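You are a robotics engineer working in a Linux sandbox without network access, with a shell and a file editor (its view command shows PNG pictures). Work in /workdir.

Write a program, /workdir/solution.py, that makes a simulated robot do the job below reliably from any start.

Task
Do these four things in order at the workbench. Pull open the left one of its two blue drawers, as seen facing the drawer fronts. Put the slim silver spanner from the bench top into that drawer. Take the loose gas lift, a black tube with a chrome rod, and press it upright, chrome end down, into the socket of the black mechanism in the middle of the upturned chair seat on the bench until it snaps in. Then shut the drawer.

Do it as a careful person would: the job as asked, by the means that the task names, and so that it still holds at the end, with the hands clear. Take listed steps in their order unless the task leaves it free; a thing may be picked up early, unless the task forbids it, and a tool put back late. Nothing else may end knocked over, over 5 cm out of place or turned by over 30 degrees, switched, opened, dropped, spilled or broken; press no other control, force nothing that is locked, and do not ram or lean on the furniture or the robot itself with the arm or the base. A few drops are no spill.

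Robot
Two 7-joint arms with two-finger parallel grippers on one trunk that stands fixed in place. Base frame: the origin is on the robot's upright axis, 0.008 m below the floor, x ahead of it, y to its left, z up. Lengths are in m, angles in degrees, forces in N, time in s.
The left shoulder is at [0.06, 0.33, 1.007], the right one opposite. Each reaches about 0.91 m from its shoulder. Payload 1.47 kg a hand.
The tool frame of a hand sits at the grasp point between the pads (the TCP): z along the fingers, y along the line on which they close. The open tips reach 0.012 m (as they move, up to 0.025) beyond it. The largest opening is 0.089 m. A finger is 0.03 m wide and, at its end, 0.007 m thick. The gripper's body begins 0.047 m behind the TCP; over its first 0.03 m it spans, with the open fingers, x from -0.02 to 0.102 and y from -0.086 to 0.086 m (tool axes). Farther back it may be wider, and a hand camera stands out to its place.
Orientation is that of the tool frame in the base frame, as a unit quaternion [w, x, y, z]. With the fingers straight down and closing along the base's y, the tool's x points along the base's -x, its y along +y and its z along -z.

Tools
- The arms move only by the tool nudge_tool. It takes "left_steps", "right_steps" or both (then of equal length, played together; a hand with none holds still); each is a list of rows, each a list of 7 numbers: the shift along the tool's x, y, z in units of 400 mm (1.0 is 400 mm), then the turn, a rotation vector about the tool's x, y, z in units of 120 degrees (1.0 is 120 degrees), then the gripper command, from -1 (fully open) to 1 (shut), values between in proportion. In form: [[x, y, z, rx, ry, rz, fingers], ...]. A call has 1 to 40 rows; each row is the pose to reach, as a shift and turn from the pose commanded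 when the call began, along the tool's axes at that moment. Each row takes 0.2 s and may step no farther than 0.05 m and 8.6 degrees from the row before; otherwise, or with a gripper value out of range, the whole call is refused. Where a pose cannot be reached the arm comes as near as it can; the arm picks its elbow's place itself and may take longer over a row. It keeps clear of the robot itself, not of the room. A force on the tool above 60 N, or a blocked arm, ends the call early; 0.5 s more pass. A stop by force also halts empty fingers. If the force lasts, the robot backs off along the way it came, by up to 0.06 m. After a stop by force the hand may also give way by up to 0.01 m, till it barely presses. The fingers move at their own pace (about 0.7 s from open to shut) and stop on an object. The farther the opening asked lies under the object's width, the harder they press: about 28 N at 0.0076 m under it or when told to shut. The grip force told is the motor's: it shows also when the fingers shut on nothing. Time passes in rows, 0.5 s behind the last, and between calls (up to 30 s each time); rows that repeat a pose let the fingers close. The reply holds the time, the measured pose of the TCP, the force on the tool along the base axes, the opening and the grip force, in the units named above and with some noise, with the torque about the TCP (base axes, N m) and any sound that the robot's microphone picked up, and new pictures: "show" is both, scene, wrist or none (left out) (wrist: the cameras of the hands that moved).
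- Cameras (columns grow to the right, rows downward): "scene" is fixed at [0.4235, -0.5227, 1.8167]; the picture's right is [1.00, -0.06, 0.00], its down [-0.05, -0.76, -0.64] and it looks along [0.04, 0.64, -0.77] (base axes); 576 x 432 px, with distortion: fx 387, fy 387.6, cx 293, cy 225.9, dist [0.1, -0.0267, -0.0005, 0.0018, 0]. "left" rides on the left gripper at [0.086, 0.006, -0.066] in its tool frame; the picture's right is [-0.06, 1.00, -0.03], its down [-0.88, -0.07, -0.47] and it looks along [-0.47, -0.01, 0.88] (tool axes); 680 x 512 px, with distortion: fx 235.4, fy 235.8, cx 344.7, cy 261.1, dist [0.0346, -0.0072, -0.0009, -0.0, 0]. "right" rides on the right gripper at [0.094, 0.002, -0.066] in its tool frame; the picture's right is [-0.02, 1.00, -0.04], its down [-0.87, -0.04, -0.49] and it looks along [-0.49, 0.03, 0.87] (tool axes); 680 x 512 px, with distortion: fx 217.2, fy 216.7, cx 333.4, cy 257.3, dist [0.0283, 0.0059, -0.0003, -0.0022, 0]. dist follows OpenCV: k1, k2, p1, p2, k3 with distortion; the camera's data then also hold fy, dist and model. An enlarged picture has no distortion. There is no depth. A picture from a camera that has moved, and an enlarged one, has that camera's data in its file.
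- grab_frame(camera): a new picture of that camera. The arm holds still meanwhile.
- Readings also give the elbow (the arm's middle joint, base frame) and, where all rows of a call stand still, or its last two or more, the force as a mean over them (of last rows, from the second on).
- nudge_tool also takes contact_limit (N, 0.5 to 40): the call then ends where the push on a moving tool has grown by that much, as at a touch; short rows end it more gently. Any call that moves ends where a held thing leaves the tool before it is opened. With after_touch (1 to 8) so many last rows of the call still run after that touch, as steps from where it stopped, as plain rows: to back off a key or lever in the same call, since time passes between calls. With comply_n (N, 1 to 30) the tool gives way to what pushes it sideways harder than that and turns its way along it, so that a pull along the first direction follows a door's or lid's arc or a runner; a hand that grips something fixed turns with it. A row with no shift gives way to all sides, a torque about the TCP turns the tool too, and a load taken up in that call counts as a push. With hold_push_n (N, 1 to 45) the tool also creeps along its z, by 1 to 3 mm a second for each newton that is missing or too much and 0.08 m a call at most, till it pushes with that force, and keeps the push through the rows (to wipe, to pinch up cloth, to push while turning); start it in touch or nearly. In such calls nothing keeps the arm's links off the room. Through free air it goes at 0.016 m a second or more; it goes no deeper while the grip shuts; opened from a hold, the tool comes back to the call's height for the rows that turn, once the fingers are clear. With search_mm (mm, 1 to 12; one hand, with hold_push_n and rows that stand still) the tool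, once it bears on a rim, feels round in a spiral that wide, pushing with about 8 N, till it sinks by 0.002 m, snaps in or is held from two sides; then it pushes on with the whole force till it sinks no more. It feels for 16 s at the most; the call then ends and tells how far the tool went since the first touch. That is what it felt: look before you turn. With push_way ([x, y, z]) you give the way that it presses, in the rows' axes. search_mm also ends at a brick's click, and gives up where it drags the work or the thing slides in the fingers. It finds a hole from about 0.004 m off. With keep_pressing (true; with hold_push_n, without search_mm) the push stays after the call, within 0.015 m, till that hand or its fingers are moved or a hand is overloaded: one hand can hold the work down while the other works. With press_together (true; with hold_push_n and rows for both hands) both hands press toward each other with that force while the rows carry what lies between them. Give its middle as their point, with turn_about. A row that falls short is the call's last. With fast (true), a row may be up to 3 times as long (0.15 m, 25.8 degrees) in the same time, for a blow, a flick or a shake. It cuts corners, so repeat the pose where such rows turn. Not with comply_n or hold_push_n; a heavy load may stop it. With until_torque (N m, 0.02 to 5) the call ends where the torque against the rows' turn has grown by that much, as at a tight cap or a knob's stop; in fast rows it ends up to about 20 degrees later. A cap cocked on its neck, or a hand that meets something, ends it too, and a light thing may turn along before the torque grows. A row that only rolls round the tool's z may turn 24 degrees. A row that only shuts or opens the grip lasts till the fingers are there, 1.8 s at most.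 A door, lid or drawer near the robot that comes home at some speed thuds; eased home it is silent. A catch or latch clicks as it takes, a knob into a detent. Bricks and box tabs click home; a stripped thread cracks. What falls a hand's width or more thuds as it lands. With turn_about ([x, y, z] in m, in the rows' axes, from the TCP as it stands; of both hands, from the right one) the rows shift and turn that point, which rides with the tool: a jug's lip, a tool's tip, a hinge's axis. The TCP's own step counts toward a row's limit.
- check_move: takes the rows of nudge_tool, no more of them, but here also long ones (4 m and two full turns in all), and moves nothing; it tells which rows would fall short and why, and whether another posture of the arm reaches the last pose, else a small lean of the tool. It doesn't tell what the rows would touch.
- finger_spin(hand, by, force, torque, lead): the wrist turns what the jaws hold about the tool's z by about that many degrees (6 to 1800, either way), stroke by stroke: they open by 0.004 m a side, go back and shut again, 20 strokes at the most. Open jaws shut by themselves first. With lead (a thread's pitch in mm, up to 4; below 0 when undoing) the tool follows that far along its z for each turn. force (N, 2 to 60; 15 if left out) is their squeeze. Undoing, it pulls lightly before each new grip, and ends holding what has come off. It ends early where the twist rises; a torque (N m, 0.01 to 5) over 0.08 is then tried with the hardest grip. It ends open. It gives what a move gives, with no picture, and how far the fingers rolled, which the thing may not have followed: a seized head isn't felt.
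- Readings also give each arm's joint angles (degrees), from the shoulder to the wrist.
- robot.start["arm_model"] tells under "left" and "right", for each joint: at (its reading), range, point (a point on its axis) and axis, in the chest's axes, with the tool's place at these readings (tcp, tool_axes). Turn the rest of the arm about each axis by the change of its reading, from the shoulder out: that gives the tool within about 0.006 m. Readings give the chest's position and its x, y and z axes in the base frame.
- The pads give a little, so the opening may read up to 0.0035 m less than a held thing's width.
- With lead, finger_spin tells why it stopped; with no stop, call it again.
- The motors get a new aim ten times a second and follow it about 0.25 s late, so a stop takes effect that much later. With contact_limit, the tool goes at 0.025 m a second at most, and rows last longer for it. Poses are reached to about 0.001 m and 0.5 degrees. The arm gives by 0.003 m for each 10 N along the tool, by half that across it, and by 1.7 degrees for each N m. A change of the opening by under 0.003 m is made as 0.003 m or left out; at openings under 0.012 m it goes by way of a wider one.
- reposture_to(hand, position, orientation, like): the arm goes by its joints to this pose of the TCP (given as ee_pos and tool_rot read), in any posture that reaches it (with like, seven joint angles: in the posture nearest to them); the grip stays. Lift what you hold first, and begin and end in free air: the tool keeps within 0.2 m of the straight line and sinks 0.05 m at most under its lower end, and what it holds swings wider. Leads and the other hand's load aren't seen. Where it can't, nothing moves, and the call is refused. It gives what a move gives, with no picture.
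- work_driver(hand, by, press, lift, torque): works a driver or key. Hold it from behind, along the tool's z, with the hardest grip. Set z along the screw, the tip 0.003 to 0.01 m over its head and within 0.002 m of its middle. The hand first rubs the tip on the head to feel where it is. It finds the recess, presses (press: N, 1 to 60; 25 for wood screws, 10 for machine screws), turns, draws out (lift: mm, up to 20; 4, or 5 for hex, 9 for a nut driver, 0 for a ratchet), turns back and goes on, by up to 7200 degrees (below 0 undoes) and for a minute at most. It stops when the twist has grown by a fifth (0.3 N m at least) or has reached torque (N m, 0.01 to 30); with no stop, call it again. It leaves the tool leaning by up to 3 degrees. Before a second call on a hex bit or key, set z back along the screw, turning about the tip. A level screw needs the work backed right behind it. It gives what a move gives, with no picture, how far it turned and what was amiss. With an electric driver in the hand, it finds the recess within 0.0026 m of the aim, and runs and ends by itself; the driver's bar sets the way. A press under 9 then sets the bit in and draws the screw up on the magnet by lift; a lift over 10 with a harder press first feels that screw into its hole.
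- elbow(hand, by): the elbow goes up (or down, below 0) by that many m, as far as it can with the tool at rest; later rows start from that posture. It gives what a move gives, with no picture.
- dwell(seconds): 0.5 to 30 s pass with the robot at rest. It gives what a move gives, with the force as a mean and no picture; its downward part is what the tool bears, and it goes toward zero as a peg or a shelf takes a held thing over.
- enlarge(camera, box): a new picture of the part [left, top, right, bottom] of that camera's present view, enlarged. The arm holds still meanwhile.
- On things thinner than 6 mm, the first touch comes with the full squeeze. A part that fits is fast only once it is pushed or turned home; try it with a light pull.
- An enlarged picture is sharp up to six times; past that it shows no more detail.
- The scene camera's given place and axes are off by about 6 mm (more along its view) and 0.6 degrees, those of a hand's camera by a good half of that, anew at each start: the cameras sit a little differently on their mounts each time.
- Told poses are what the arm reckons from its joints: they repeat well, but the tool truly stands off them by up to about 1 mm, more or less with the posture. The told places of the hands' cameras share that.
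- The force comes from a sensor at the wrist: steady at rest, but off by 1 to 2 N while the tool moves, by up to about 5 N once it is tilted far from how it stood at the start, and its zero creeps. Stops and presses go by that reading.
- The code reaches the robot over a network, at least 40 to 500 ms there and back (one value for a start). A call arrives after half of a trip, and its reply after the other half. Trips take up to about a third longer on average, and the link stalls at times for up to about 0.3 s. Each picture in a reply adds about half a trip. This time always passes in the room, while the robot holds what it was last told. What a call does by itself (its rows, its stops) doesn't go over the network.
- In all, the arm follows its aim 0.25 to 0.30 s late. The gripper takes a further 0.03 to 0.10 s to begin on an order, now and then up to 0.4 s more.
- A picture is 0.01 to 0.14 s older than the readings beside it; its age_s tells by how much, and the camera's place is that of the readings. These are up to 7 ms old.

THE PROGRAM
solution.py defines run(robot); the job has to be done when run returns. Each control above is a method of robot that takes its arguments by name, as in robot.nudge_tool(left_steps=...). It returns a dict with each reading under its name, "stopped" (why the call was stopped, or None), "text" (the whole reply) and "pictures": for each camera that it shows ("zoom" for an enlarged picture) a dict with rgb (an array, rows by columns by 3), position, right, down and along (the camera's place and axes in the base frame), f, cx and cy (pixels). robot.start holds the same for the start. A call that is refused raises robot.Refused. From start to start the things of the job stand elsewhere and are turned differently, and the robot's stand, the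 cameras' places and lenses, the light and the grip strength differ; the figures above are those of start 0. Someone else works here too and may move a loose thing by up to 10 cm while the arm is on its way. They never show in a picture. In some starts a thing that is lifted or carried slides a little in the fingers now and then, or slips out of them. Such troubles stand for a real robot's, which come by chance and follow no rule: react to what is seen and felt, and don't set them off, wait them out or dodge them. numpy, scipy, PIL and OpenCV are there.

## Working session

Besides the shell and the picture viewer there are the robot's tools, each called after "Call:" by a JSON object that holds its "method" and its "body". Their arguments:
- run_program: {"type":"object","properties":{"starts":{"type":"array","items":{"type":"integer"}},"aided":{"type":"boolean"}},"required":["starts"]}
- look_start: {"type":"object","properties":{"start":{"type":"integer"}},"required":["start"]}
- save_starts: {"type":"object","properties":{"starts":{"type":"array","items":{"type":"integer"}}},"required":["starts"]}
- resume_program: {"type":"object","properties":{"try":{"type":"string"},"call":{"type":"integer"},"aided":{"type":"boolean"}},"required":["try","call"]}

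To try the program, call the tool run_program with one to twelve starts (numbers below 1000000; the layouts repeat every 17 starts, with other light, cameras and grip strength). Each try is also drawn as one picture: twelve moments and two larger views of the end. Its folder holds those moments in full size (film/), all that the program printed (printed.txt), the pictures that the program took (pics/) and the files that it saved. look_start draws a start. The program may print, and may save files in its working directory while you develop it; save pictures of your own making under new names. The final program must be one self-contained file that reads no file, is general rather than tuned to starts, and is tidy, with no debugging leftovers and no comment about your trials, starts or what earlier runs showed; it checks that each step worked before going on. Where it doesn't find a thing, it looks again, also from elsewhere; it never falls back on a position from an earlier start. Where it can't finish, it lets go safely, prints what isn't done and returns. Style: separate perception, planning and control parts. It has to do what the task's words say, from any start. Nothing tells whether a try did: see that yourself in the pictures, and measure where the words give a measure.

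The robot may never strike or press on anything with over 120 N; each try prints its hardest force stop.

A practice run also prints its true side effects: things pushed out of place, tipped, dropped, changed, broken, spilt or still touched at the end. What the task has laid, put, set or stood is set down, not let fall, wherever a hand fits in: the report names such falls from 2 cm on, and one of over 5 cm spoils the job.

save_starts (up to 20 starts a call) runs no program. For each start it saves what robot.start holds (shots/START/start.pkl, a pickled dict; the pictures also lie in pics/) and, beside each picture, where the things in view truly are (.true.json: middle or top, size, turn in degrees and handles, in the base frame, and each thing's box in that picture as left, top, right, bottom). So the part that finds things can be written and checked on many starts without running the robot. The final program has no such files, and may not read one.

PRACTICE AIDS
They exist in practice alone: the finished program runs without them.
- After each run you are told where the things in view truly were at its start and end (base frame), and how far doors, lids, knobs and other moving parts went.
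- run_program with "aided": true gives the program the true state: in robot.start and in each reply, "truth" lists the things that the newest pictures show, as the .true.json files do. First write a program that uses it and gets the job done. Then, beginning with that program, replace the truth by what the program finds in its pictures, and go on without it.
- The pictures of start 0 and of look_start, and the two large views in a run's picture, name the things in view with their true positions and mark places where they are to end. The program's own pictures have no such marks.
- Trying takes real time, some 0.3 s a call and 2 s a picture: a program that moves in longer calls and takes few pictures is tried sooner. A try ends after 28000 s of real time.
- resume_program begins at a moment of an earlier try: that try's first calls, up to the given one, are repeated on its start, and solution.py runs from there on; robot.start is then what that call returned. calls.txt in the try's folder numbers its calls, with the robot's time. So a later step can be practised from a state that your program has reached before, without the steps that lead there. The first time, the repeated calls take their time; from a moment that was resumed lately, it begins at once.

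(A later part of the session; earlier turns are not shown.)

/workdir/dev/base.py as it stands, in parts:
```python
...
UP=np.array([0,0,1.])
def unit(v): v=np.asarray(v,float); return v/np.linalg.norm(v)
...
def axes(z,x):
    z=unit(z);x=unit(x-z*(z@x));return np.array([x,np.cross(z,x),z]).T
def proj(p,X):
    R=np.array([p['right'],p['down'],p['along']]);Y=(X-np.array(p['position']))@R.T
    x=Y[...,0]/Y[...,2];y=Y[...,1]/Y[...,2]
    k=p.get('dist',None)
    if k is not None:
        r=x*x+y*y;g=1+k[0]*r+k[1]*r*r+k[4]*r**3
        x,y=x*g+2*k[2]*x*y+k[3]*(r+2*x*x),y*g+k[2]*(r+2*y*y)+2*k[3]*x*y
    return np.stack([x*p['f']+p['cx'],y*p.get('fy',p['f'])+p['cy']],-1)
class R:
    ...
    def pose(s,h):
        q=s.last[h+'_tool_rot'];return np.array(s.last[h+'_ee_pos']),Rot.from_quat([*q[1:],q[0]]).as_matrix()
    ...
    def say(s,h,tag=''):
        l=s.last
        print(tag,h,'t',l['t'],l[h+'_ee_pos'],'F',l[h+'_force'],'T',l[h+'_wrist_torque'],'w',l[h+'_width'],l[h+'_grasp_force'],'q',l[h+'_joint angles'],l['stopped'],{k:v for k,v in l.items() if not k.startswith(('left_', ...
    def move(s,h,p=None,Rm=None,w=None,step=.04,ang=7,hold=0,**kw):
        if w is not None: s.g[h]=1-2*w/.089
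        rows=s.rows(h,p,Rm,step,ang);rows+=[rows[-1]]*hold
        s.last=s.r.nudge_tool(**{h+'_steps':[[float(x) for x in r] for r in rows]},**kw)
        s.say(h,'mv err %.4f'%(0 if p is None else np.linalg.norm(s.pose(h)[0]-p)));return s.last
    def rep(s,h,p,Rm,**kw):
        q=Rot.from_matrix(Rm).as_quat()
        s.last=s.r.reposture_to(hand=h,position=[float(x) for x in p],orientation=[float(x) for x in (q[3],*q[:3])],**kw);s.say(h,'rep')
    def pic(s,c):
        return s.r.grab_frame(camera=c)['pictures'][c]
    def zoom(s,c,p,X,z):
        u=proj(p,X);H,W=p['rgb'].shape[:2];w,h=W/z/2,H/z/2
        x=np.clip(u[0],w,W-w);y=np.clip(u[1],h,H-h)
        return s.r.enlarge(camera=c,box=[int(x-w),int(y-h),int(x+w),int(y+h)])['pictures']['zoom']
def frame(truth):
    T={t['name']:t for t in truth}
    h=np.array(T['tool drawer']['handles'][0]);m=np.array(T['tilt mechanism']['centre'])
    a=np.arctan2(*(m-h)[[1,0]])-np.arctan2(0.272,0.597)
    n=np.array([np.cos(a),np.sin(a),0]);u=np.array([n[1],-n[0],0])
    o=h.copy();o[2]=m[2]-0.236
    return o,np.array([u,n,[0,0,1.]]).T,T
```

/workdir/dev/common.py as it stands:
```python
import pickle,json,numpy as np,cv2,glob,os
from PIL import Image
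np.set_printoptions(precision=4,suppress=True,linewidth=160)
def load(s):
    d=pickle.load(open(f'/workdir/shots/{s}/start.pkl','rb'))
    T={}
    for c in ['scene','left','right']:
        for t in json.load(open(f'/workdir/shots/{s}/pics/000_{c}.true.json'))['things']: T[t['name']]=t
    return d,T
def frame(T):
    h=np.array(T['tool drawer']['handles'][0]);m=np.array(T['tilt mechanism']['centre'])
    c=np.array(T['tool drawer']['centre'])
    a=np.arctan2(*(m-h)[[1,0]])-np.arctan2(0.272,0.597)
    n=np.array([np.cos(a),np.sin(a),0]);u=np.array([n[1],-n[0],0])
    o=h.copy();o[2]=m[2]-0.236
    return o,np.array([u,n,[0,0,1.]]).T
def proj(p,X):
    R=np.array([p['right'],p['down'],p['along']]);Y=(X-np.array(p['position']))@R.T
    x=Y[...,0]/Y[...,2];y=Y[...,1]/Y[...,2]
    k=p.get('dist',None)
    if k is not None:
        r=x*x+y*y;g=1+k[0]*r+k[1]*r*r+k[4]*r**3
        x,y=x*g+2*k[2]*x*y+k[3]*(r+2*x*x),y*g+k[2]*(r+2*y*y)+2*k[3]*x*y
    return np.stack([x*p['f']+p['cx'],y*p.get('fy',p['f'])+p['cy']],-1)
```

```bash
cd /workdir && ls runs/002_start0 runs/002_start0/pics; cut -c1-700 runs/002_start0/printed.txt; cut -c1-200 runs/002_start0/calls.txt
cat > dev/mont.py <<'E'
import sys,glob
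from PIL import Image,ImageDraw
cols=int(sys.argv[1]);w=int(sys.argv[2]);fs=[]
for a in sys.argv[3:]: fs+=sorted(glob.glob(a))
h=w*3//4
im=Image.new('RGB',(w*cols,h*((len(fs)+cols-1)//cols)))
for i,f in enumerate(fs):
    a=Image.open(f).convert('RGB');k=min(w/a.width,h/a.height);a=a.resize((int(a.width*k),int(a.height*k)),Image.LANCZOS)
    ImageDraw.Draw(a).text((3,3),f[-40:],fill=(255,0,0));im.paste(a,((i%cols)*w,(i//cols)*h))
im.save('/workdir/dev/v.png')
E
python3 dev/mont.py 3 600 'runs/002_start0/pics/00[1-9]*.png' 'runs/002_start0/pics/01*.png'
```

```text
runs/002_start0:
calls.txt
film
film.png
pics
printed.txt
solution.py

runs/002_start0/pics:
000_left.json
000_left.png
000_right.json
000_right.png
000_scene.json
000_scene.png
001_zoom.json
001_zoom.png
004_left.json
004_left.png
005_zoom.json
005_zoom.png
008_left.json
008_left.png
009_zoom.json
009_zoom.png
011_right.json
011_right.png
012_zoom.json
012_zoom.png
013_scene.json
013_scene.png
[{'name': 'tool drawer', 'centre': [0.726, 0.134, 0.632], 'handles': [[0.563, 0.005, 0.648]], 'moves': 'slides', 'axis': [-0.78, -0.62, 0.0], 'now': 0.0, 'shut_open': [0.0, 0.36]}, {'name': 'spanner', 'centre': [0.68, 0.037, 0.762], 'size': [0.173, 0.03, 0.009], 'yaw': 25.0, 'tilt': 1, 'foot_top_z': [0.756, 0.767], 'handles': [[0.681, 0.036, 0.762]]}, {'name': 'tilt mechanism', 'centre': [0.864, 0.588, 0.992], 'size': [0.24, 0.188, 0.048], 'yaw': -52.0, 'tilt': 0, 'foot_top_z': [0.968, 1.017]}]
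{'position': array([ 0.4235, -0.5227,  1.8167]), 'right': array([ 0.9982, -0.0592,  0.    ]), 'down': array([-0.0453, -0.7638, -0.6439]), 'along': array([ 0.0381,  0.6427, -0.7651]), 'f': 2370.4, 'cx': -325.3, 'cy': 866.6, 'age_s': 0.025} (435, 576, 3)
{'stopped': None, 'text': 'every row is in reach', 'every row is in reach': '', 'truth': [{'name': 'tool drawer', 'centre': [0.726, 0.134, 0.632], 'handles': [[0.563, 0.005, 0.648]], 'moves': 'slides', 'axis': [-0.78, -0.62, 0.0], 'now': 0.0, 'shut_open': [0.0, 0.36]}, {'name': 'spanner', 'centre': [0.68, 0.037, 0.762], 'size': [0.173, 0.03, 0.009], 'yaw': 25.0, 'tilt': 1, 'foot_top_z': [0.756, 0.767], 'handles': [[0.681, 0.036, 0.762]]}, {'name': 'tilt mechanism', 'centre': [0.864, 0.588, 0.992], 'size': [0.24, 0.188, 0.048], 'yaw': -52.0, 'tilt': 0, 'foot_top_z': [0.968, 1.017]}], 'pictures': {}}
mv err 0.0015 left t 4.6 [0.7653, 0.5902, 1.2075] F [0.3, -3.0, 0.9] T [0.17, 0.09, 0.41] w 0.0889 0.0 q [115.1, -37.5, -112.1, 73.5, -58.4, 38.9, -150.2] None {"left joints allow a turn about the tool's z of": [30.0, -350.0]}
mv err 0.0025 left t 7.3 [0.6904, 0.564, 1.154] F [-0.1, -1.3, 0.6] T [0.14, 0.01, 0.08] w 0.0889 0.0 q [125.1, -40.5, -111.1, 55.8, -45.1, 83.0, -162.8] None {"left joints allow a turn about the tool's z of": [10.0, -350.0]}
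mv err 0.0008 right t 11.0 [0.4451, -0.087, 0.8563] F [-0.2, -0.1, 0.1] T [0.01, -0.03, 0.01] w 0.0889 0.1 q [125.7, -9.1, -94.7, 139.8, -15.4, 28.9, -175.3] None {"right joints allow a turn about the tool's z of": [360.0, -30.0]}
{'stopped': None, 'text': 'taken', 'taken': '', 'truth': [{'name': 'tool drawer', 'centre': [0.726, 0.134, 0.632], 'handles': [[0.563, 0.005, 0.648]], 'moves': 'slides', 'axis': [-0.78, -0.62, 0.0], 'now': 0.0, 'shut_open': [0.0, 0.36]}, {'name': 'spanner', 'centre': [0.68, 0.037, 0.762], 'size': [0.173, 0.03, 0.009], 'yaw': 25.0, 'tilt': 1, 'foot_top_z': [0.756, 0.767], 'handles': [[0.681, 0.036, 0.762]]}, {'name': 'tilt mechanism', 'centre': [0.864, 0.588, 0.992], 'size': [0.24, 0.188, 0.048], 'yaw': -52.0, 'tilt': 0, 'foot_top_z': [0.968, 1.017]}, {'name': 'long screw', 'centre': [0.643, 0.531, 0.968], 'size': [0.013, 0.013, 0.024], 'yaw': 7.0, 'tilt': 0, 'foot_top_z': [0.956, 0.98]}, {'n
1 0.1 s enlarge
2 0.2 s check_move
3 4.6 s nudge_tool
4 4.7 s grab_frame
5 4.8 s enlarge
6 7.3 s nudge_tool
7 7.4 s grab_frame
8 7.5 s enlarge
9 11.0 s nudge_tool
10 11.1 s grab_frame
11 11.2 s enlarge
12 11.3 s grab_frame
```

View /workdir/dev/v.png

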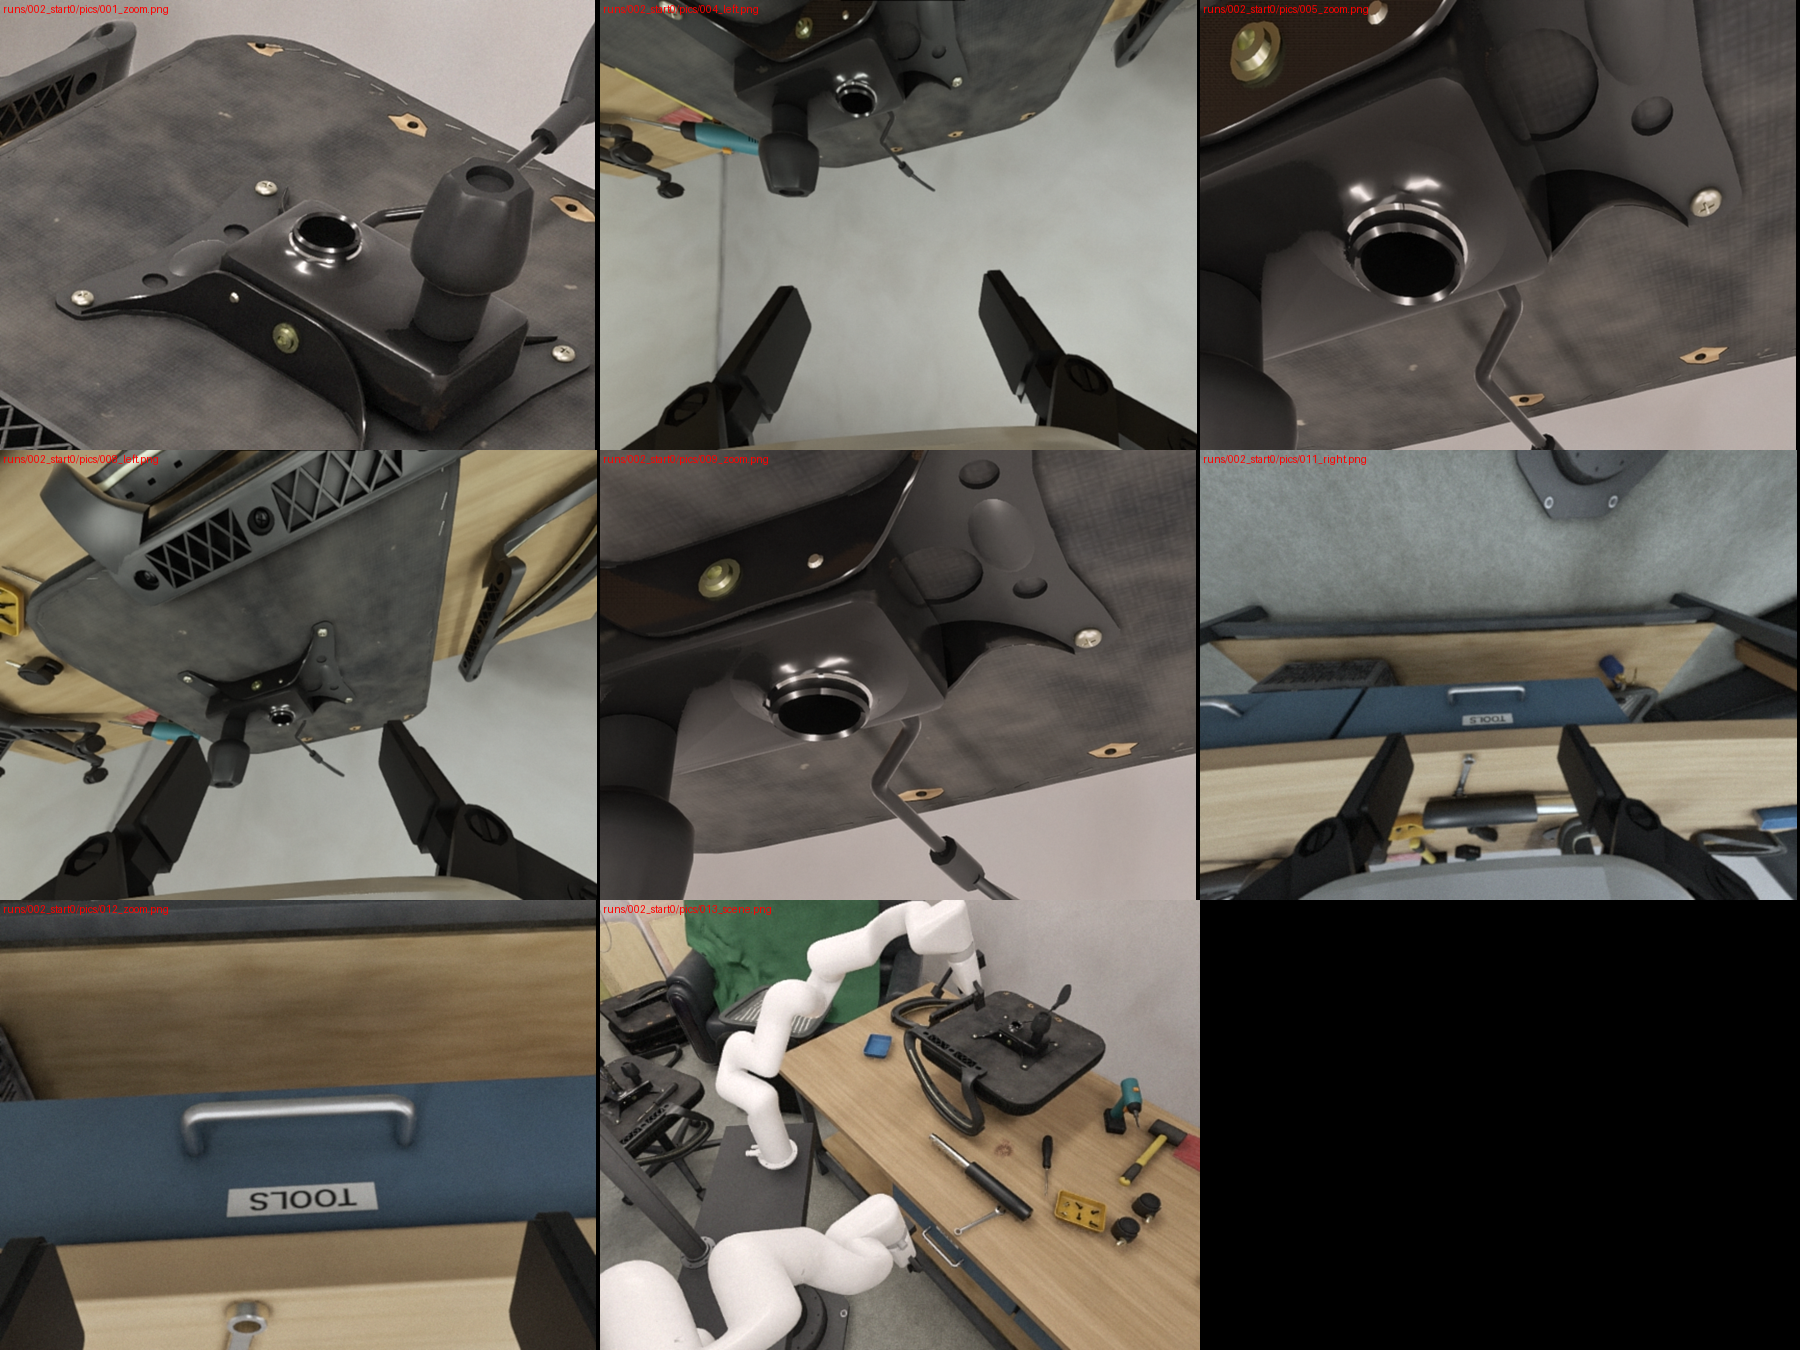

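```bash
cd /workdir && cat >> dev/common.py <<'E'
def lp(f):
    f=glob.glob(f if f.startswith('/') else '/workdir/runs/'+f)[0]
    p=json.load(open(f[:-4]+'.json'))
    p={k:(np.array(v) if isinstance(v,list) else v) for k,v in p.items()}
    p['rgb']=np.array(Image.open(f).convert('RGB'));return p
def ray(p,uv):
    K=np.array([[p['f'],0,p['cx']],[0,p.get('fy',p['f']),p['cy']],[0,0,1]])
    x=cv2.undistortPoints(np.array(uv,float).reshape(-1,1,2),K,np.array(p.get('dist',[0]*5),float)).reshape(-1,2)
    d=np.c_[x,np.ones(len(x))]@np.array([p['right'],p['down'],p['along']]);return d/np.linalg.norm(d,axis=1)[:,None]
def tri(obs):
    A=np.zeros((3,3));b=np.zeros(3)
    for p,uv in obs:
        d=ray(p,uv)[0];M=np.eye(3)-np.outer(d,d);A+=M;b+=M@p['position']
    return np.linalg.solve(A,b)
def onz(p,uv,z):
    d=ray(p,uv);return p['position']+d*((z-p['position'][2])/d[:,2])[:,None]
E
cd dev; cat > a2.py <<'E'
from common import *
d,T=load(0);o,B=frame(T)
obs=[]
for f in ['001','005','009']:
    p=lp(f'002*/pics/{f}_zoom.png');g=cv2.GaussianBlur(p['rgb'].mean(2),(0,0),1)
    b=cv2.blur(g,(25,25));c=proj(p,o+B@[-.295,.597,.27]).astype(int);w=b[c[1]-40:c[1]+40,c[0]-40:c[0]+40]
    y,x=np.unravel_index(w.argmin(),w.shape);y+=c[1]-40;x+=c[0]-40
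    n,l,st,ce=cv2.connectedComponentsWithStats(cv2.morphologyEx((g<w.min()+8).astype('u1'),cv2.MORPH_OPEN,np.ones((7,7))));k=l[y,x]
    print(f,w.min(),st[k],ce[k],p['f']);obs.append((p,ce[k]))
    cn=max(cv2.findContours((l==k).astype('u1'),cv2.RETR_EXTERNAL,cv2.CHAIN_APPROX_NONE)[0],key=len)[:,0]
    print(cv2.fitEllipse((((onz(p,cn,1.028)-o)@B)[:,:2]*1000).astype('f')))
X=tri(obs);print(X,(X-o)@B,(tri(obs[1:])-o)@B)
L,Rr=d['pictures']['left'],d['pictures']['right']
X=tri([(L,(435,93)),(Rr,(570,84)),(lp('002*/pics/013_scene.png'),(213,220))]);print(X)
print(onz(Rr,[(570,84),(63,91),(330,97)],X[2]),onz(Rr,[(570,84),(63,91),(330,97)],.74))
E
python3 a2.py
cat > kin.py <<'E'
import numpy as np
from scipy.spatial.transform import Rotation as Rot
class Chain:
    def __init__(s,m,chest):
        s.at=np.radians(m['at']);s.lim=np.radians(m['range']);s.pt=np.array(m['point'])+chest;s.ax=np.array(m['axis']);s.ax/=np.linalg.norm(s.ax,axis=1)[:,None]
        s.tcp=np.array(m['tcp'])+chest;s.R=np.array(m['tool_axes']).T
        s.K=np.array([np.cross(np.eye(3),a) for a in s.ax]);s.K2=s.K@s.K
    def fk(s,q):
        q=np.atleast_2d(q);N=len(q);R=np.broadcast_to(np.eye(3),(N,3,3));t=np.zeros((N,3));P=[];A=[]
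        d=q-s.at
        for i in range(7):
            p=R@s.pt[i]+t;P.append(p);A.append(R@s.ax[i])
            R=R@(np.eye(3)+np.sin(d[:,i,None,None])*s.K[i]+(1-np.cos(d[:,i,None,None]))*s.K2[i]);t=p-R@s.pt[i]
        return R@s.tcp+t,R@s.R,np.stack(P,1),np.stack(A,1)
    def ik(s,p,R,q,it=60,margin=.05):
        q=np.atleast_2d(q).copy()
        for _ in range(it):
            x,Rm,P,A=s.fk(q)
            e=np.c_[p-x,.3*Rot.from_matrix(R@Rm.transpose(0,2,1)).as_rotvec()]
            J=np.concatenate([np.cross(A,x[:,None]-P),.3*A],2).transpose(0,2,1)
            dq=(J.transpose(0,2,1)@np.linalg.solve(J@J.transpose(0,2,1)+4e-4*np.eye(6),e[...,None]))[...,0]
            dq/=np.maximum(1,np.abs(dq).max(1)/.4)[:,None]
            q=np.clip(q+dq,s.lim[:,0]+margin,s.lim[:,1]-margin)
        return q,np.linalg.norm(e,axis=1)
E
cat > a3.py <<'E'
from common import *
from base import axes,unit,UP,turn
from kin import *
def stretch(sh,p,R):
    w=p-.247*R[:,2]-sh;a=w@R[:,2];b=np.linalg.norm(w-a*R[:,2])
    return np.hypot(a,b-.076)
for s in range(17):
    d,T=load(s);o,B=frame(T);u,n,_=B.T
    L=np.array([.06,.33,1.007]);Rr=L*[1,-1,1]
    sp=np.array(T['spanner']['centre']);y=np.radians(T['spanner']['yaw']);a=np.array([np.cos(y),np.sin(y),0])
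    out=[]
    for sh in(L,Rr):
        out.append([round(stretch(sh,sp+[0,0,.01],axes(-UP+np.tan(np.radians(t))*a,-a)),3) for t in(0,10,20,30)])
    g=o+B@[-.03,.21,.027];so=o+B@[-.297,.597,.272];dd=unit((so-L)*[1,1,0])
    print(s,np.array(out).tolist(),'lift',round(stretch(L,g,axes(-UP,u)),3),'ins',[float(round(stretch(L,so+[0,0,h],axes(dd,UP)),3)) for h in(.18,.22,.26,.3)])
E
python3 a3.py
```

```text
001 11.018599584431964 [ 292  210   50   28 1113] [316.5247 223.8643] 2370.4
((-282.0160217285156, 589.3302612304688), (25.425880432128906, 28.630233764648438), 108.37628936767578)
005 4.24003740220525 [ 185  266  104   71 5884] [236.5282 300.7325] 713.0
((-281.3601379394531, 589.0282592773438), (27.45282745361328, 28.767663955688477), 67.73814392089844)
009 6.818064018869559 [ 205  280   91   43 3104] [250.2835 300.9407] 946.0
((-280.9770812988281, 589.7366943359375), (26.174070358276367, 29.274900436401367), 73.06602478027344)
[0.8513 0.5901 1.0283] [-0.2815  0.5884  0.2723] [-0.2833  0.5851  0.2747]
[0.1614 0.4715 0.7095]
[[ 0.1552  0.4915  0.7095]
 [ 0.1527 -0.4899  0.7095]
 [ 0.1567  0.007   0.7095]] [[ 0.1591  0.4637  0.74  ]
 [ 0.1567 -0.4635  0.74  ]
 [ 0.1605  0.006   0.74  ]]
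0 [[0.61, 0.584, 0.561, 0.542], [0.645, 0.603, 0.566, 0.535]] lift 0.596 ins [0.602, 0.612, 0.624, 0.638]
1 [[0.599, 0.592, 0.587, 0.586], [0.738, 0.701, 0.668, 0.64]] lift 0.587 ins [0.598, 0.608, 0.62, 0.635]
2 [[0.605, 0.588, 0.573, 0.563], [0.682, 0.641, 0.605, 0.574]] lift 0.588 ins [0.621, 0.629, 0.641, 0.654]
3 [[0.628, 0.608, 0.592, 0.579], [0.65, 0.609, 0.571, 0.541]] lift 0.609 ins [0.609, 0.618, 0.63, 0.644]
4 [[0.631, 0.607, 0.587, 0.571], [0.725, 0.684, 0.647, 0.616]] lift 0.604 ins [0.598, 0.607, 0.618, 0.632]
5 [[0.594, 0.579, 0.567, 0.558], [0.733, 0.693, 0.657, 0.628]] lift 0.568 ins [0.576, 0.585, 0.596, 0.61]
6 [[0.594, 0.567, 0.543, 0.523], [0.665, 0.624, 0.587, 0.557]] lift 0.576 ins [0.613, 0.622, 0.633, 0.646]
7 [[0.591, 0.567, 0.547, 0.531], [0.638, 0.597, 0.561, 0.531]] lift 0.569 ins [0.575, 0.584, 0.595, 0.609]
8 [[0.573, 0.563, 0.555, 0.551], [0.717, 0.678, 0.644, 0.615]] lift 0.558 ins [0.565, 0.574, 0.586, 0.6]
9 [[0.554, 0.527, 0.504, 0.485], [0.751, 0.709, 0.672, 0.641]] lift 0.547 ins [0.594, 0.604, 0.616, 0.63]
10 [[0.504, 0.494, 0.489, 0.486], [0.708, 0.669, 0.633, 0.604]] lift 0.496 ins [0.544, 0.554, 0.568, 0.584]
11 [[0.491, 0.472, 0.458, 0.447], [0.673, 0.631, 0.594, 0.563]] lift 0.495 ins [0.581, 0.591, 0.603, 0.617]
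12 [[0.668, 0.657, 0.65, 0.645], [0.651, 0.612, 0.577, 0.549]] lift 0.634 ins [0.612, 0.621, 0.632, 0.646]
13 [[0.584, 0.574, 0.567, 0.563], [0.712, 0.673, 0.638, 0.609]] lift 0.555 ins [0.583, 0.592, 0.604, 0.619]
14 [[0.652, 0.646, 0.643, 0.643], [0.696, 0.66, 0.627, 0.601]] lift 0.627 ins [0.598, 0.607, 0.618, 0.631]
15 [[0.546, 0.523, 0.504, 0.489], [0.738, 0.697, 0.659, 0.629]] lift 0.538 ins [0.591, 0.6, 0.611, 0.625]
16 [[0.616, 0.601, 0.588, 0.58], [0.709, 0.669, 0.633, 0.603]] lift 0.586 ins [0.586, 0.595, 0.607, 0.62]
```

```bash
cd /workdir && cat > dev/e2.py <<'E'
def like(robot,h,p,Rm):
    c=Chain(robot.start['arm_model'][h],np.array(robot.start['chest position']))
    sh=c.pt[0];az=np.arctan2(*(p-sh)[[1,0]])
    rng=np.random.default_rng(0)
    q,e=c.ik(p,Rm,rng.uniform(c.lim[:,0],c.lim[:,1],(300,7))*.8)
    P=c.fk(q)[2];ok=e<1e-3
    cost=((q-c.lim.mean(1))**2/(np.ptp(c.lim,axis=1)/2)**2).sum(1)-3*P[:,3,2]+1e3*~ok
    for i in np.argsort(cost)[:1]: print('  ik',np.degrees(q[i]).round(),cost[i],ok.sum())
    return [float(x) for x in np.degrees(q[cost.argmin()])]
def run(robot):
    r=R(robot)
    o,B,T=frame(robot.start['truth']);u,n,_=B.T
    P=lambda a,b,c:o+B@[a,b,c]
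    def H(pitch): return axes(n*np.cos(np.radians(pitch))-UP*np.sin(np.radians(pitch)),-u)
    h=np.array(T['tool drawer']['handles'][0])
    Rr=H(45)
    r.move('right',h-.16*Rr[:,2],Rr,w=.04)
    r.pic('right')
    r.move('right',h-.03*Rr[:,2],Rr)
    r.move('right',h,Rr,contact_limit=6)
    r.move('right',w=0)
    r.pic('right');sc=r.pic('scene');r.zoom('scene',sc,h,3)
    r.move('right',h-.05*n,step=.01,comply_n=5)
    r.move('right',h-.10*n,step=.01,comply_n=5)
    r.move('right',h-.17*n,H(60),step=.01,ang=3)
    r.move('right',h-.24*n,H(75),step=.01,ang=3)
    r.pic('scene')
    r.move('right',w=.04)
    r.move('right',h-.24*n-.1*H(75)[:,2])
    r.move('right',P(0,-.1,.1),H(90),w=.089)
    r.pic('right')
    sp=np.array(T['spanner']['centre']);y=np.radians(T['spanner']['yaw']);a=np.array([np.cos(y),np.sin(y),0])
    r.move('right',P(.2,-.25,.3),H(90))
    Rl=axes(-UP,a)
    r.rep('left',P(-.1,0,.3),Rl,like=like(robot,'left',P(-.1,0,.3),Rl))
    r.pic('left')
    r.move('left',sp+.08*UP,Rl,w=.05)
    r.pic('left')
    r.move('left',sp+.035*UP,Rl,w=.03)
    r.move('left',sp-.0*UP,Rl,contact_limit=4,step=.002)
    r.last=robot.dwell(seconds=.5);r.say('left')
    p=r.pic('left');r.zoom('scene',sc,sp,6)
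E
cat dev/base.py dev/kin.py dev/e2.py > solution.py
```

```text
(no output)
```

Call:
{"method": "run_program", "body": {"starts": [0], "aided": true}}

```text
start 0: the program ran to its end; ended at 39 s after 27 calls; force stops 1, the hardest at 92 N; side effects: none; picture: runs/003_start0/film.png
truly, at the start (base frame, m): tool drawer middle [0.726, 0.134, 0.632], slid to 0.0 (shut 0.0, open 0.36); spanner middle [0.68, 0.037, 0.762], turned 25.0 degrees; tilt mechanism middle [0.864, 0.588, 0.992], turned -52.0 degrees
truly, at the end (base frame, m): tool drawer middle [0.564, 0.006, 0.632], slid to 0.2064 (shut 0.0, open 0.36); spanner middle [0.68, 0.037, 0.762], turned 25.0 degrees; inside of the tool drawer top [0.592, 0.028, 0.604], turned 38.0 degrees; tilt mechanism middle [0.864, 0.588, 0.992], turned -52.0 degrees; gas lift tube of the bench seat middle [0.746, 0.122, 0.783], slid to -0.0 (shut -0.1, open 0.0); adjustable spanner middle [0.698, 0.007, 0.611], turned 154.0 degrees; gas lift middle [0.631, 0.267, 0.783], turned 38.0 degrees; hex key middle [0.558, -0.088, 0.606], turned 87.0 degrees; short screw middle [0.922, 0.048, 0.766], turned 14.0 degrees; flat screwdriver middle [0.485, 0.104, 0.619], turned 136.0 degrees; pliers middle [0.448, 0.031, 0.611], turned 151.0 degrees; long screw middle [0.963, 0.037, 0.766], turned -176.0 degrees; parts tray middle [0.966, 0.048, 0.771], turned 154.0 degrees; long screw middle [0.973, 0.071, 0.766], turned -129.0 degrees; long screw middle [0.995, 0.01, 0.766], turned 90.0 degrees; long screw middle [1.013, 0.048, 0.766], turned 137.0 degrees
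truly, parts that move: tool drawer slides from 0 (shut) to 360 (open) mm: 0 at the start, 0 to 212 on the way, 206.4 at the end; gas lift tube of the bench seat slides from -100 (shut) to 0 (open) mm: -0 at the start, -0 to -0 on the way, -0 at the end
.7, 142.0, -135.4, 34.4, -7.2] None {"right joints allow a turn about the tool's z of": [190.0, -210.0], 'stops so far': '1, the hardest at 92 N'}
mv err 0.0008 right t 21.2 [0.3548, -0.1593, 0.7446] F [0.1, -0.1, -0.2] T [0.02, 0.01, 0.01] w 0.0403 0.1 q [116.8, -34.7, -109.5, 157.0, -122.0, 20.5, -9.7] None {"right joints allow a turn about the tool's z of": [230.0, -240.0], 'stops so far': '1, the hardest at 92 N'}
mv err 0.0009 right t 22.8 [0.4851, -0.057, 0.8555] F [0.2, 0.0, 0.2] T [0.0, -0.01, 0.0] w 0.0889 0.0 q [148.3, -41.5, -105.6, 114.3, -45.9, 62.3, -64.5] None {"right joints allow a turn about the tool's z of": [260.0, -120.0], 'stops so far': '1, the hardest at 92 N'}
mv err 0.0011 right t 25.5 [0.4892, -0.3071, 1.0557] F [0.1, 0.1, -0.2] T [-0.03, 0.0, 0.0] w 0.0889 0.0 q [93.6, -42.6, -65.3, 110.2, -38.0, 90.4, -92.9] None {"right joints allow a turn about the tool's z of": [290.0, -100.0], 'stops so far': '1, the hardest at 92 N'}
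  ik [15.  5. 15. 96. -1. 79. 55.] -3.6864986126086574 130
rep left t 30.3 [0.5008, 0.0833, 1.0555] F [0.2, -0.1, -0.2] T [0.01, 0.03, 0.0] w 0.0889 0.1 q [16.6, 5.2, 13.3, 96.4, -1.2, 78.6, 55.2] None {'stops so far': '1, the hardest at 92 N'}
mv err 0.0017 left t 33.4 [0.6813, 0.0371, 0.8431] F [0.1, 0.2, 0.1] T [-0.02, 0.02, 0.0] w 0.0499 0.0 q [20.1, 52.5, 9.3, 59.6, -7.9, 68.4, 53.8] None {"left joints allow a turn about the tool's z of": [240.0, -130.0], 'stops so far': '1, the hardest at 92 N'}
mv err 0.0010 left t 34.7 [0.679, 0.0373, 0.7971] F [0.0, -0.2, 0.0] T [0.03, 0.0, 0.0] w 0.0299 0.0 q [20.2, 55.0, 8.9, 62.8, -8.2, 62.7, 54.1] None {"left joints allow a turn about the tool's z of": [240.0, -130.0], 'stops so far': '1, the hardest at 92 N'}
mv err 0.0206 left t 37.4 [0.6801, 0.0368, 0.7826] F [-0.3, 0.3, 0.5] T [-0.03, 0.0, -0.01] w 0.0299 0.0 q [20.3, 56.4, 8.7, 62.7, -8.2, 61.4, 54.1] stopped in row 10 (left hand): the force on the tool changed by as much as was asked; the commanded pose now lies on the row's line, as far along as the tool got {"left joints allow a turn about the tool's z of": [240.0, -140.0], 'stops so far': '1, the hardest at 92 N', 'stopped in row 10 (left hand)': "the force on the tool changed by as much as was asked; the commanded pose now lies on the row's line, as far along as the tool got"}
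 left t 38.5 [0.6801, 0.0368, 0.7826] F [0.0, 0.1, 0.1] T [-0.01, 0.0, 0.0] w 0.0299 0.0 q [20.3, 56.4, 8.7, 62.7, -8.2, 61.4, 54.1] None {'stops so far': '1, the hardest at 92 N'}
```

```bash
cd /workdir && sed -i "s/,{k:v for k,v in l.items() if not k.startswith(('left_','right_','chest')) and/,{k:v for k,v in l.items() if not k.startswith(('left','right','chest','stop')) and/" dev/base.py; head -12 runs/003_start0/printed.txt | sed 's/{"right joints[^]]*]//' | cut -c1-500; python3 dev/mont.py 3 560 'runs/003_start0/pics/00[1-9]*.png' 'runs/003_start0/pics/0[1-9]*.png'
```

```text
mv err 0.0017 right t 5.3 [0.4754, -0.065, 0.7622] F [0.5, -0.4, -0.2] T [0.05, 0.03, 0.07] w 0.04 0.1 q [130.9, -60.1, -112.6, 138.8, -145.8, 33.6, 0.4] None }
mv err 0.0012 right t 6.9 [0.546, -0.0077, 0.6681] F [0.4, -0.4, -0.3] T [0.06, 0.01, 0.07] w 0.04 0.1 q [149.4, -78.4, -123.0, 114.5, -152.3, 34.1, -1.7] None }
mv err 0.0013 right t 8.7 [0.5624, 0.0045, 0.6491] F [0.3, -0.6, -0.2] T [0.07, 0.0, 0.07] w 0.04 0.0 q [153.1, -81.9, -124.1, 108.1, -151.8, 33.1, -3.4] None }
mv err 0.0000 right t 10.7 [0.5635, 0.0043, 0.6487] F [0.2, -3.5, -0.2] T [-0.15, -0.22, -0.19] w 0.0117 28.0 q [153.1, -81.9, -124.1, 107.9, -151.7, 33.0, -3.5] None }
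mv err 0.0029 right t 12.7 [0.5264, -0.0254, 0.6488] F [4.7, -1.2, -0.2] T [0.28, -0.1, 0.05] w 0.0117 27.4 q [146.1, -80.5, -124.3, 118.2, -157.6, 36.5, -0.2] None }
mv err 0.0015 right t 14.6 [0.4852, -0.0578, 0.6489] F [5.9, -1.7, 0.8] T [0.03, 0.08, 0.02] w 0.0117 28.6 q [138.6, -78.8, -125.3, 128.3, -163.2, 39.4, 2.4] None }
mv err 0.0028 right t 16.8 [0.4313, -0.1003, 0.65] F [7.3, -3.0, 5.2] T [0.44, 0.02, -0.09] w 0.0117 27.7 q [137.5, -66.4, -126.8, 136.3, -142.7, 35.1, -5.4] None }
mv err 0.0273 right t 18.6 [0.3962, -0.1272, 0.6508] F [0.9, 0.3, -2.2] T [0.12, -0.24, 0.04] w 0.0117 28.2 q [136.5, -59.7, -127.6, 142.1, -136.1, 34.7, -6.8] stopped in row 7 (right hand): the force on the tool passed its limit at 92 N (the readings are from after the stop); the commanded pose is now the measured one , 'stops so far': '1, the hardest at 92 N', 'stopped in row 7 (right hand)': 'the force on the tool passed its limit at 92 N (the readings are from after the stop); the commanded 
mv err 0.0000 right t 20.0 [0.3959, -0.1271, 0.6511] F [-1.2, -0.6, 0.5] T [0.06, -0.09, 0.03] w 0.04 0.1 q [136.6, -59.6, -127.7, 142.0, -135.4, 34.4, -7.2] None , 'stops so far': '1, the hardest at 92 N'}
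mv err 0.0008 right t 21.2 [0.3548, -0.1593, 0.7446] F [0.1, -0.1, -0.2] T [0.02, 0.01, 0.01] w 0.0403 0.1 q [116.8, -34.7, -109.5, 157.0, -122.0, 20.5, -9.7] None , 'stops so far': '1, the hardest at 92 N'}
mv err 0.0009 right t 22.8 [0.4851, -0.057, 0.8555] F [0.2, 0.0, 0.2] T [0.0, -0.01, 0.0] w 0.0889 0.0 q [148.3, -41.5, -105.6, 114.3, -45.9, 62.3, -64.5] None , 'stops so far': '1, the hardest at 92 N'}
mv err 0.0011 right t 25.5 [0.4892, -0.3071, 1.0557] F [0.1, 0.1, -0.2] T [-0.03, 0.0, 0.0] w 0.0889 0.0 q [93.6, -42.6, -65.3, 110.2, -38.0, 90.4, -92.9] None , 'stops so far': '1, the hardest at 92 N'}
```

View /workdir/dev/v.png

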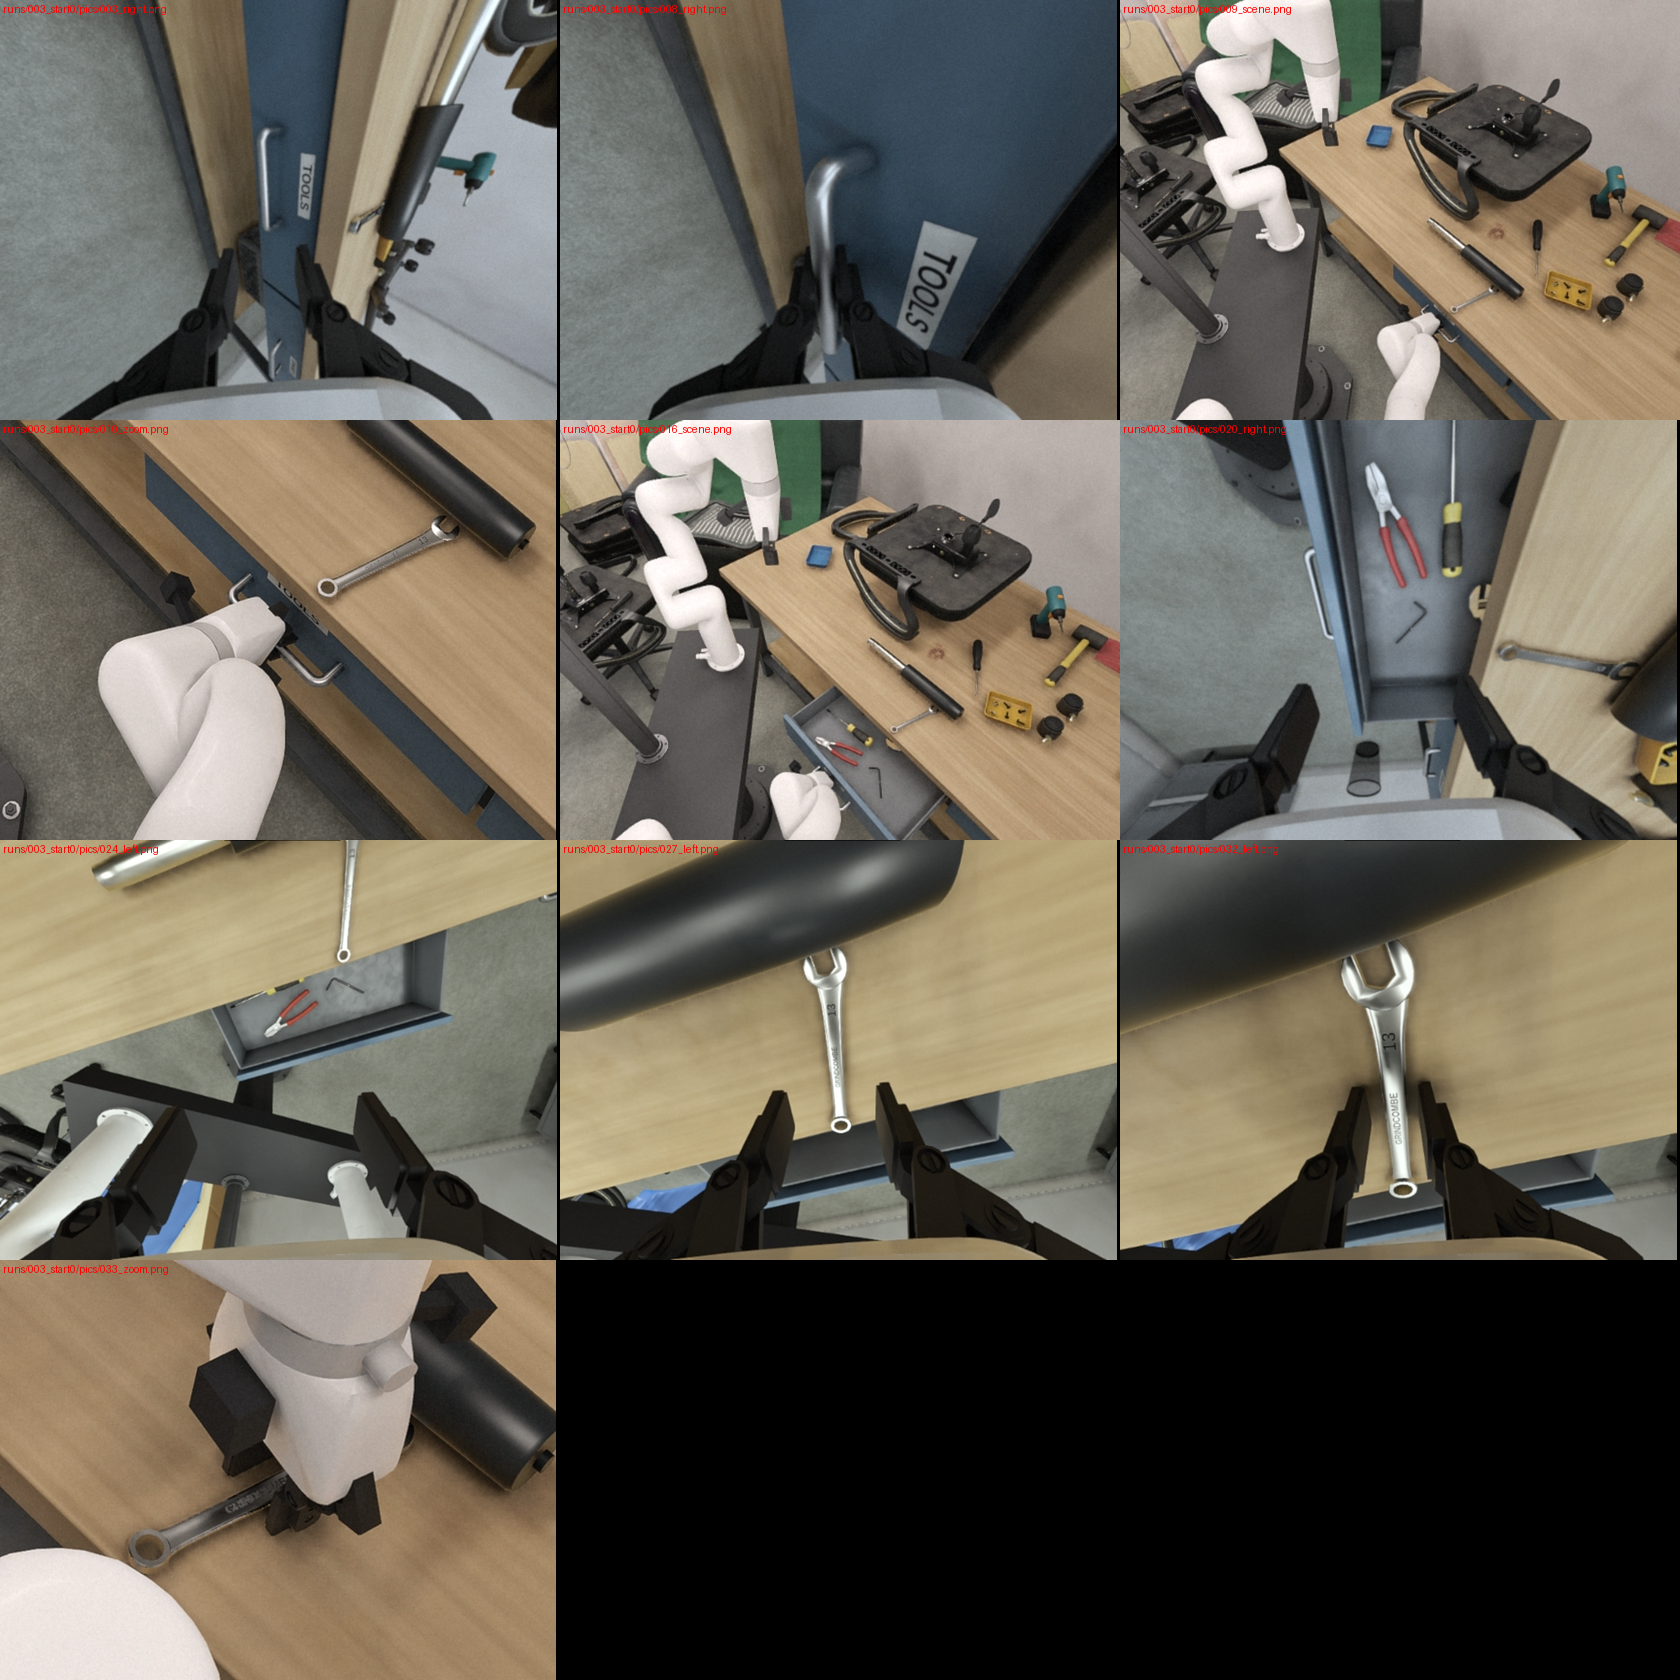

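```bash
cd /workdir && python3 - <<'E'
s=open('dev/e2.py').read()
open('dev/like.py','w').write(s[:s.index('def run')])
E
sed -i 's/m\[2\]-0.236/m[2]-0.234/' dev/base.py dev/common.py
cat > dev/e3.py <<'E'
def run(robot):
    r=R(robot);print(list(robot.start))
    o,B,T=frame([{'name':'tool drawer','handles':[[0.563, 0.005, 0.648]]},{'name':'tilt mechanism','centre':[0.864, 0.588, 0.992]}]);u,n,_=B.T
    P=lambda a,b,c:o+B@[a,b,c]
    def dw(): r.last=robot.dwell(seconds=.5);r.say('left','dwell')
    p,Rl=r.pose('left')
    r.move('left',p+.001*UP)
    r.move('left',w=0)
    r.move('left',p+.02*UP,step=.01)
    r.pic('left');dw()
    r.move('left',P(.1,-.06,.05),Rl)
    Rl=axes(-UP,u)
    r.move('left',P(.1,-.06,.05),Rl)
    r.move('left',P(.1,-.06,-.14),Rl,contact_limit=4)
    r.pic('left');sc=r.pic('scene');r.zoom('scene',sc,r.pose('left')[0],3)
    r.move('left',w=.028)
    r.move('left',P(.1,-.06,.1),Rl)
    r.pic('left')
    a=unit(np.array([0.746, 0.122, 0.783])-[0.631, 0.267, 0.783]);tip=np.array([0.631, 0.267, 0.783])-.0985*a
    g=tip+.21*a;Rl=axes(-UP,a)
    r.move('left',g+.12*UP,Rl,w=.089)
    r.pic('left');dw()
    r.move('left',g+.03*UP,Rl)
    r.move('left',g,Rl,contact_limit=6)
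    r.move('left',w=0);dw()
    r.pic('left')
    r.move('left',g+.02*UP,step=.005);dw()
    r.pic('left');r.zoom('scene',sc,g,3)
E
cat dev/base.py dev/kin.py dev/like.py dev/e3.py > solution.py; tail -4 runs/003_start0/calls.txt
```

```text
24 37.4 s nudge_tool
25 38.5 s dwell
26 38.6 s grab_frame
27 38.7 s enlarge
```

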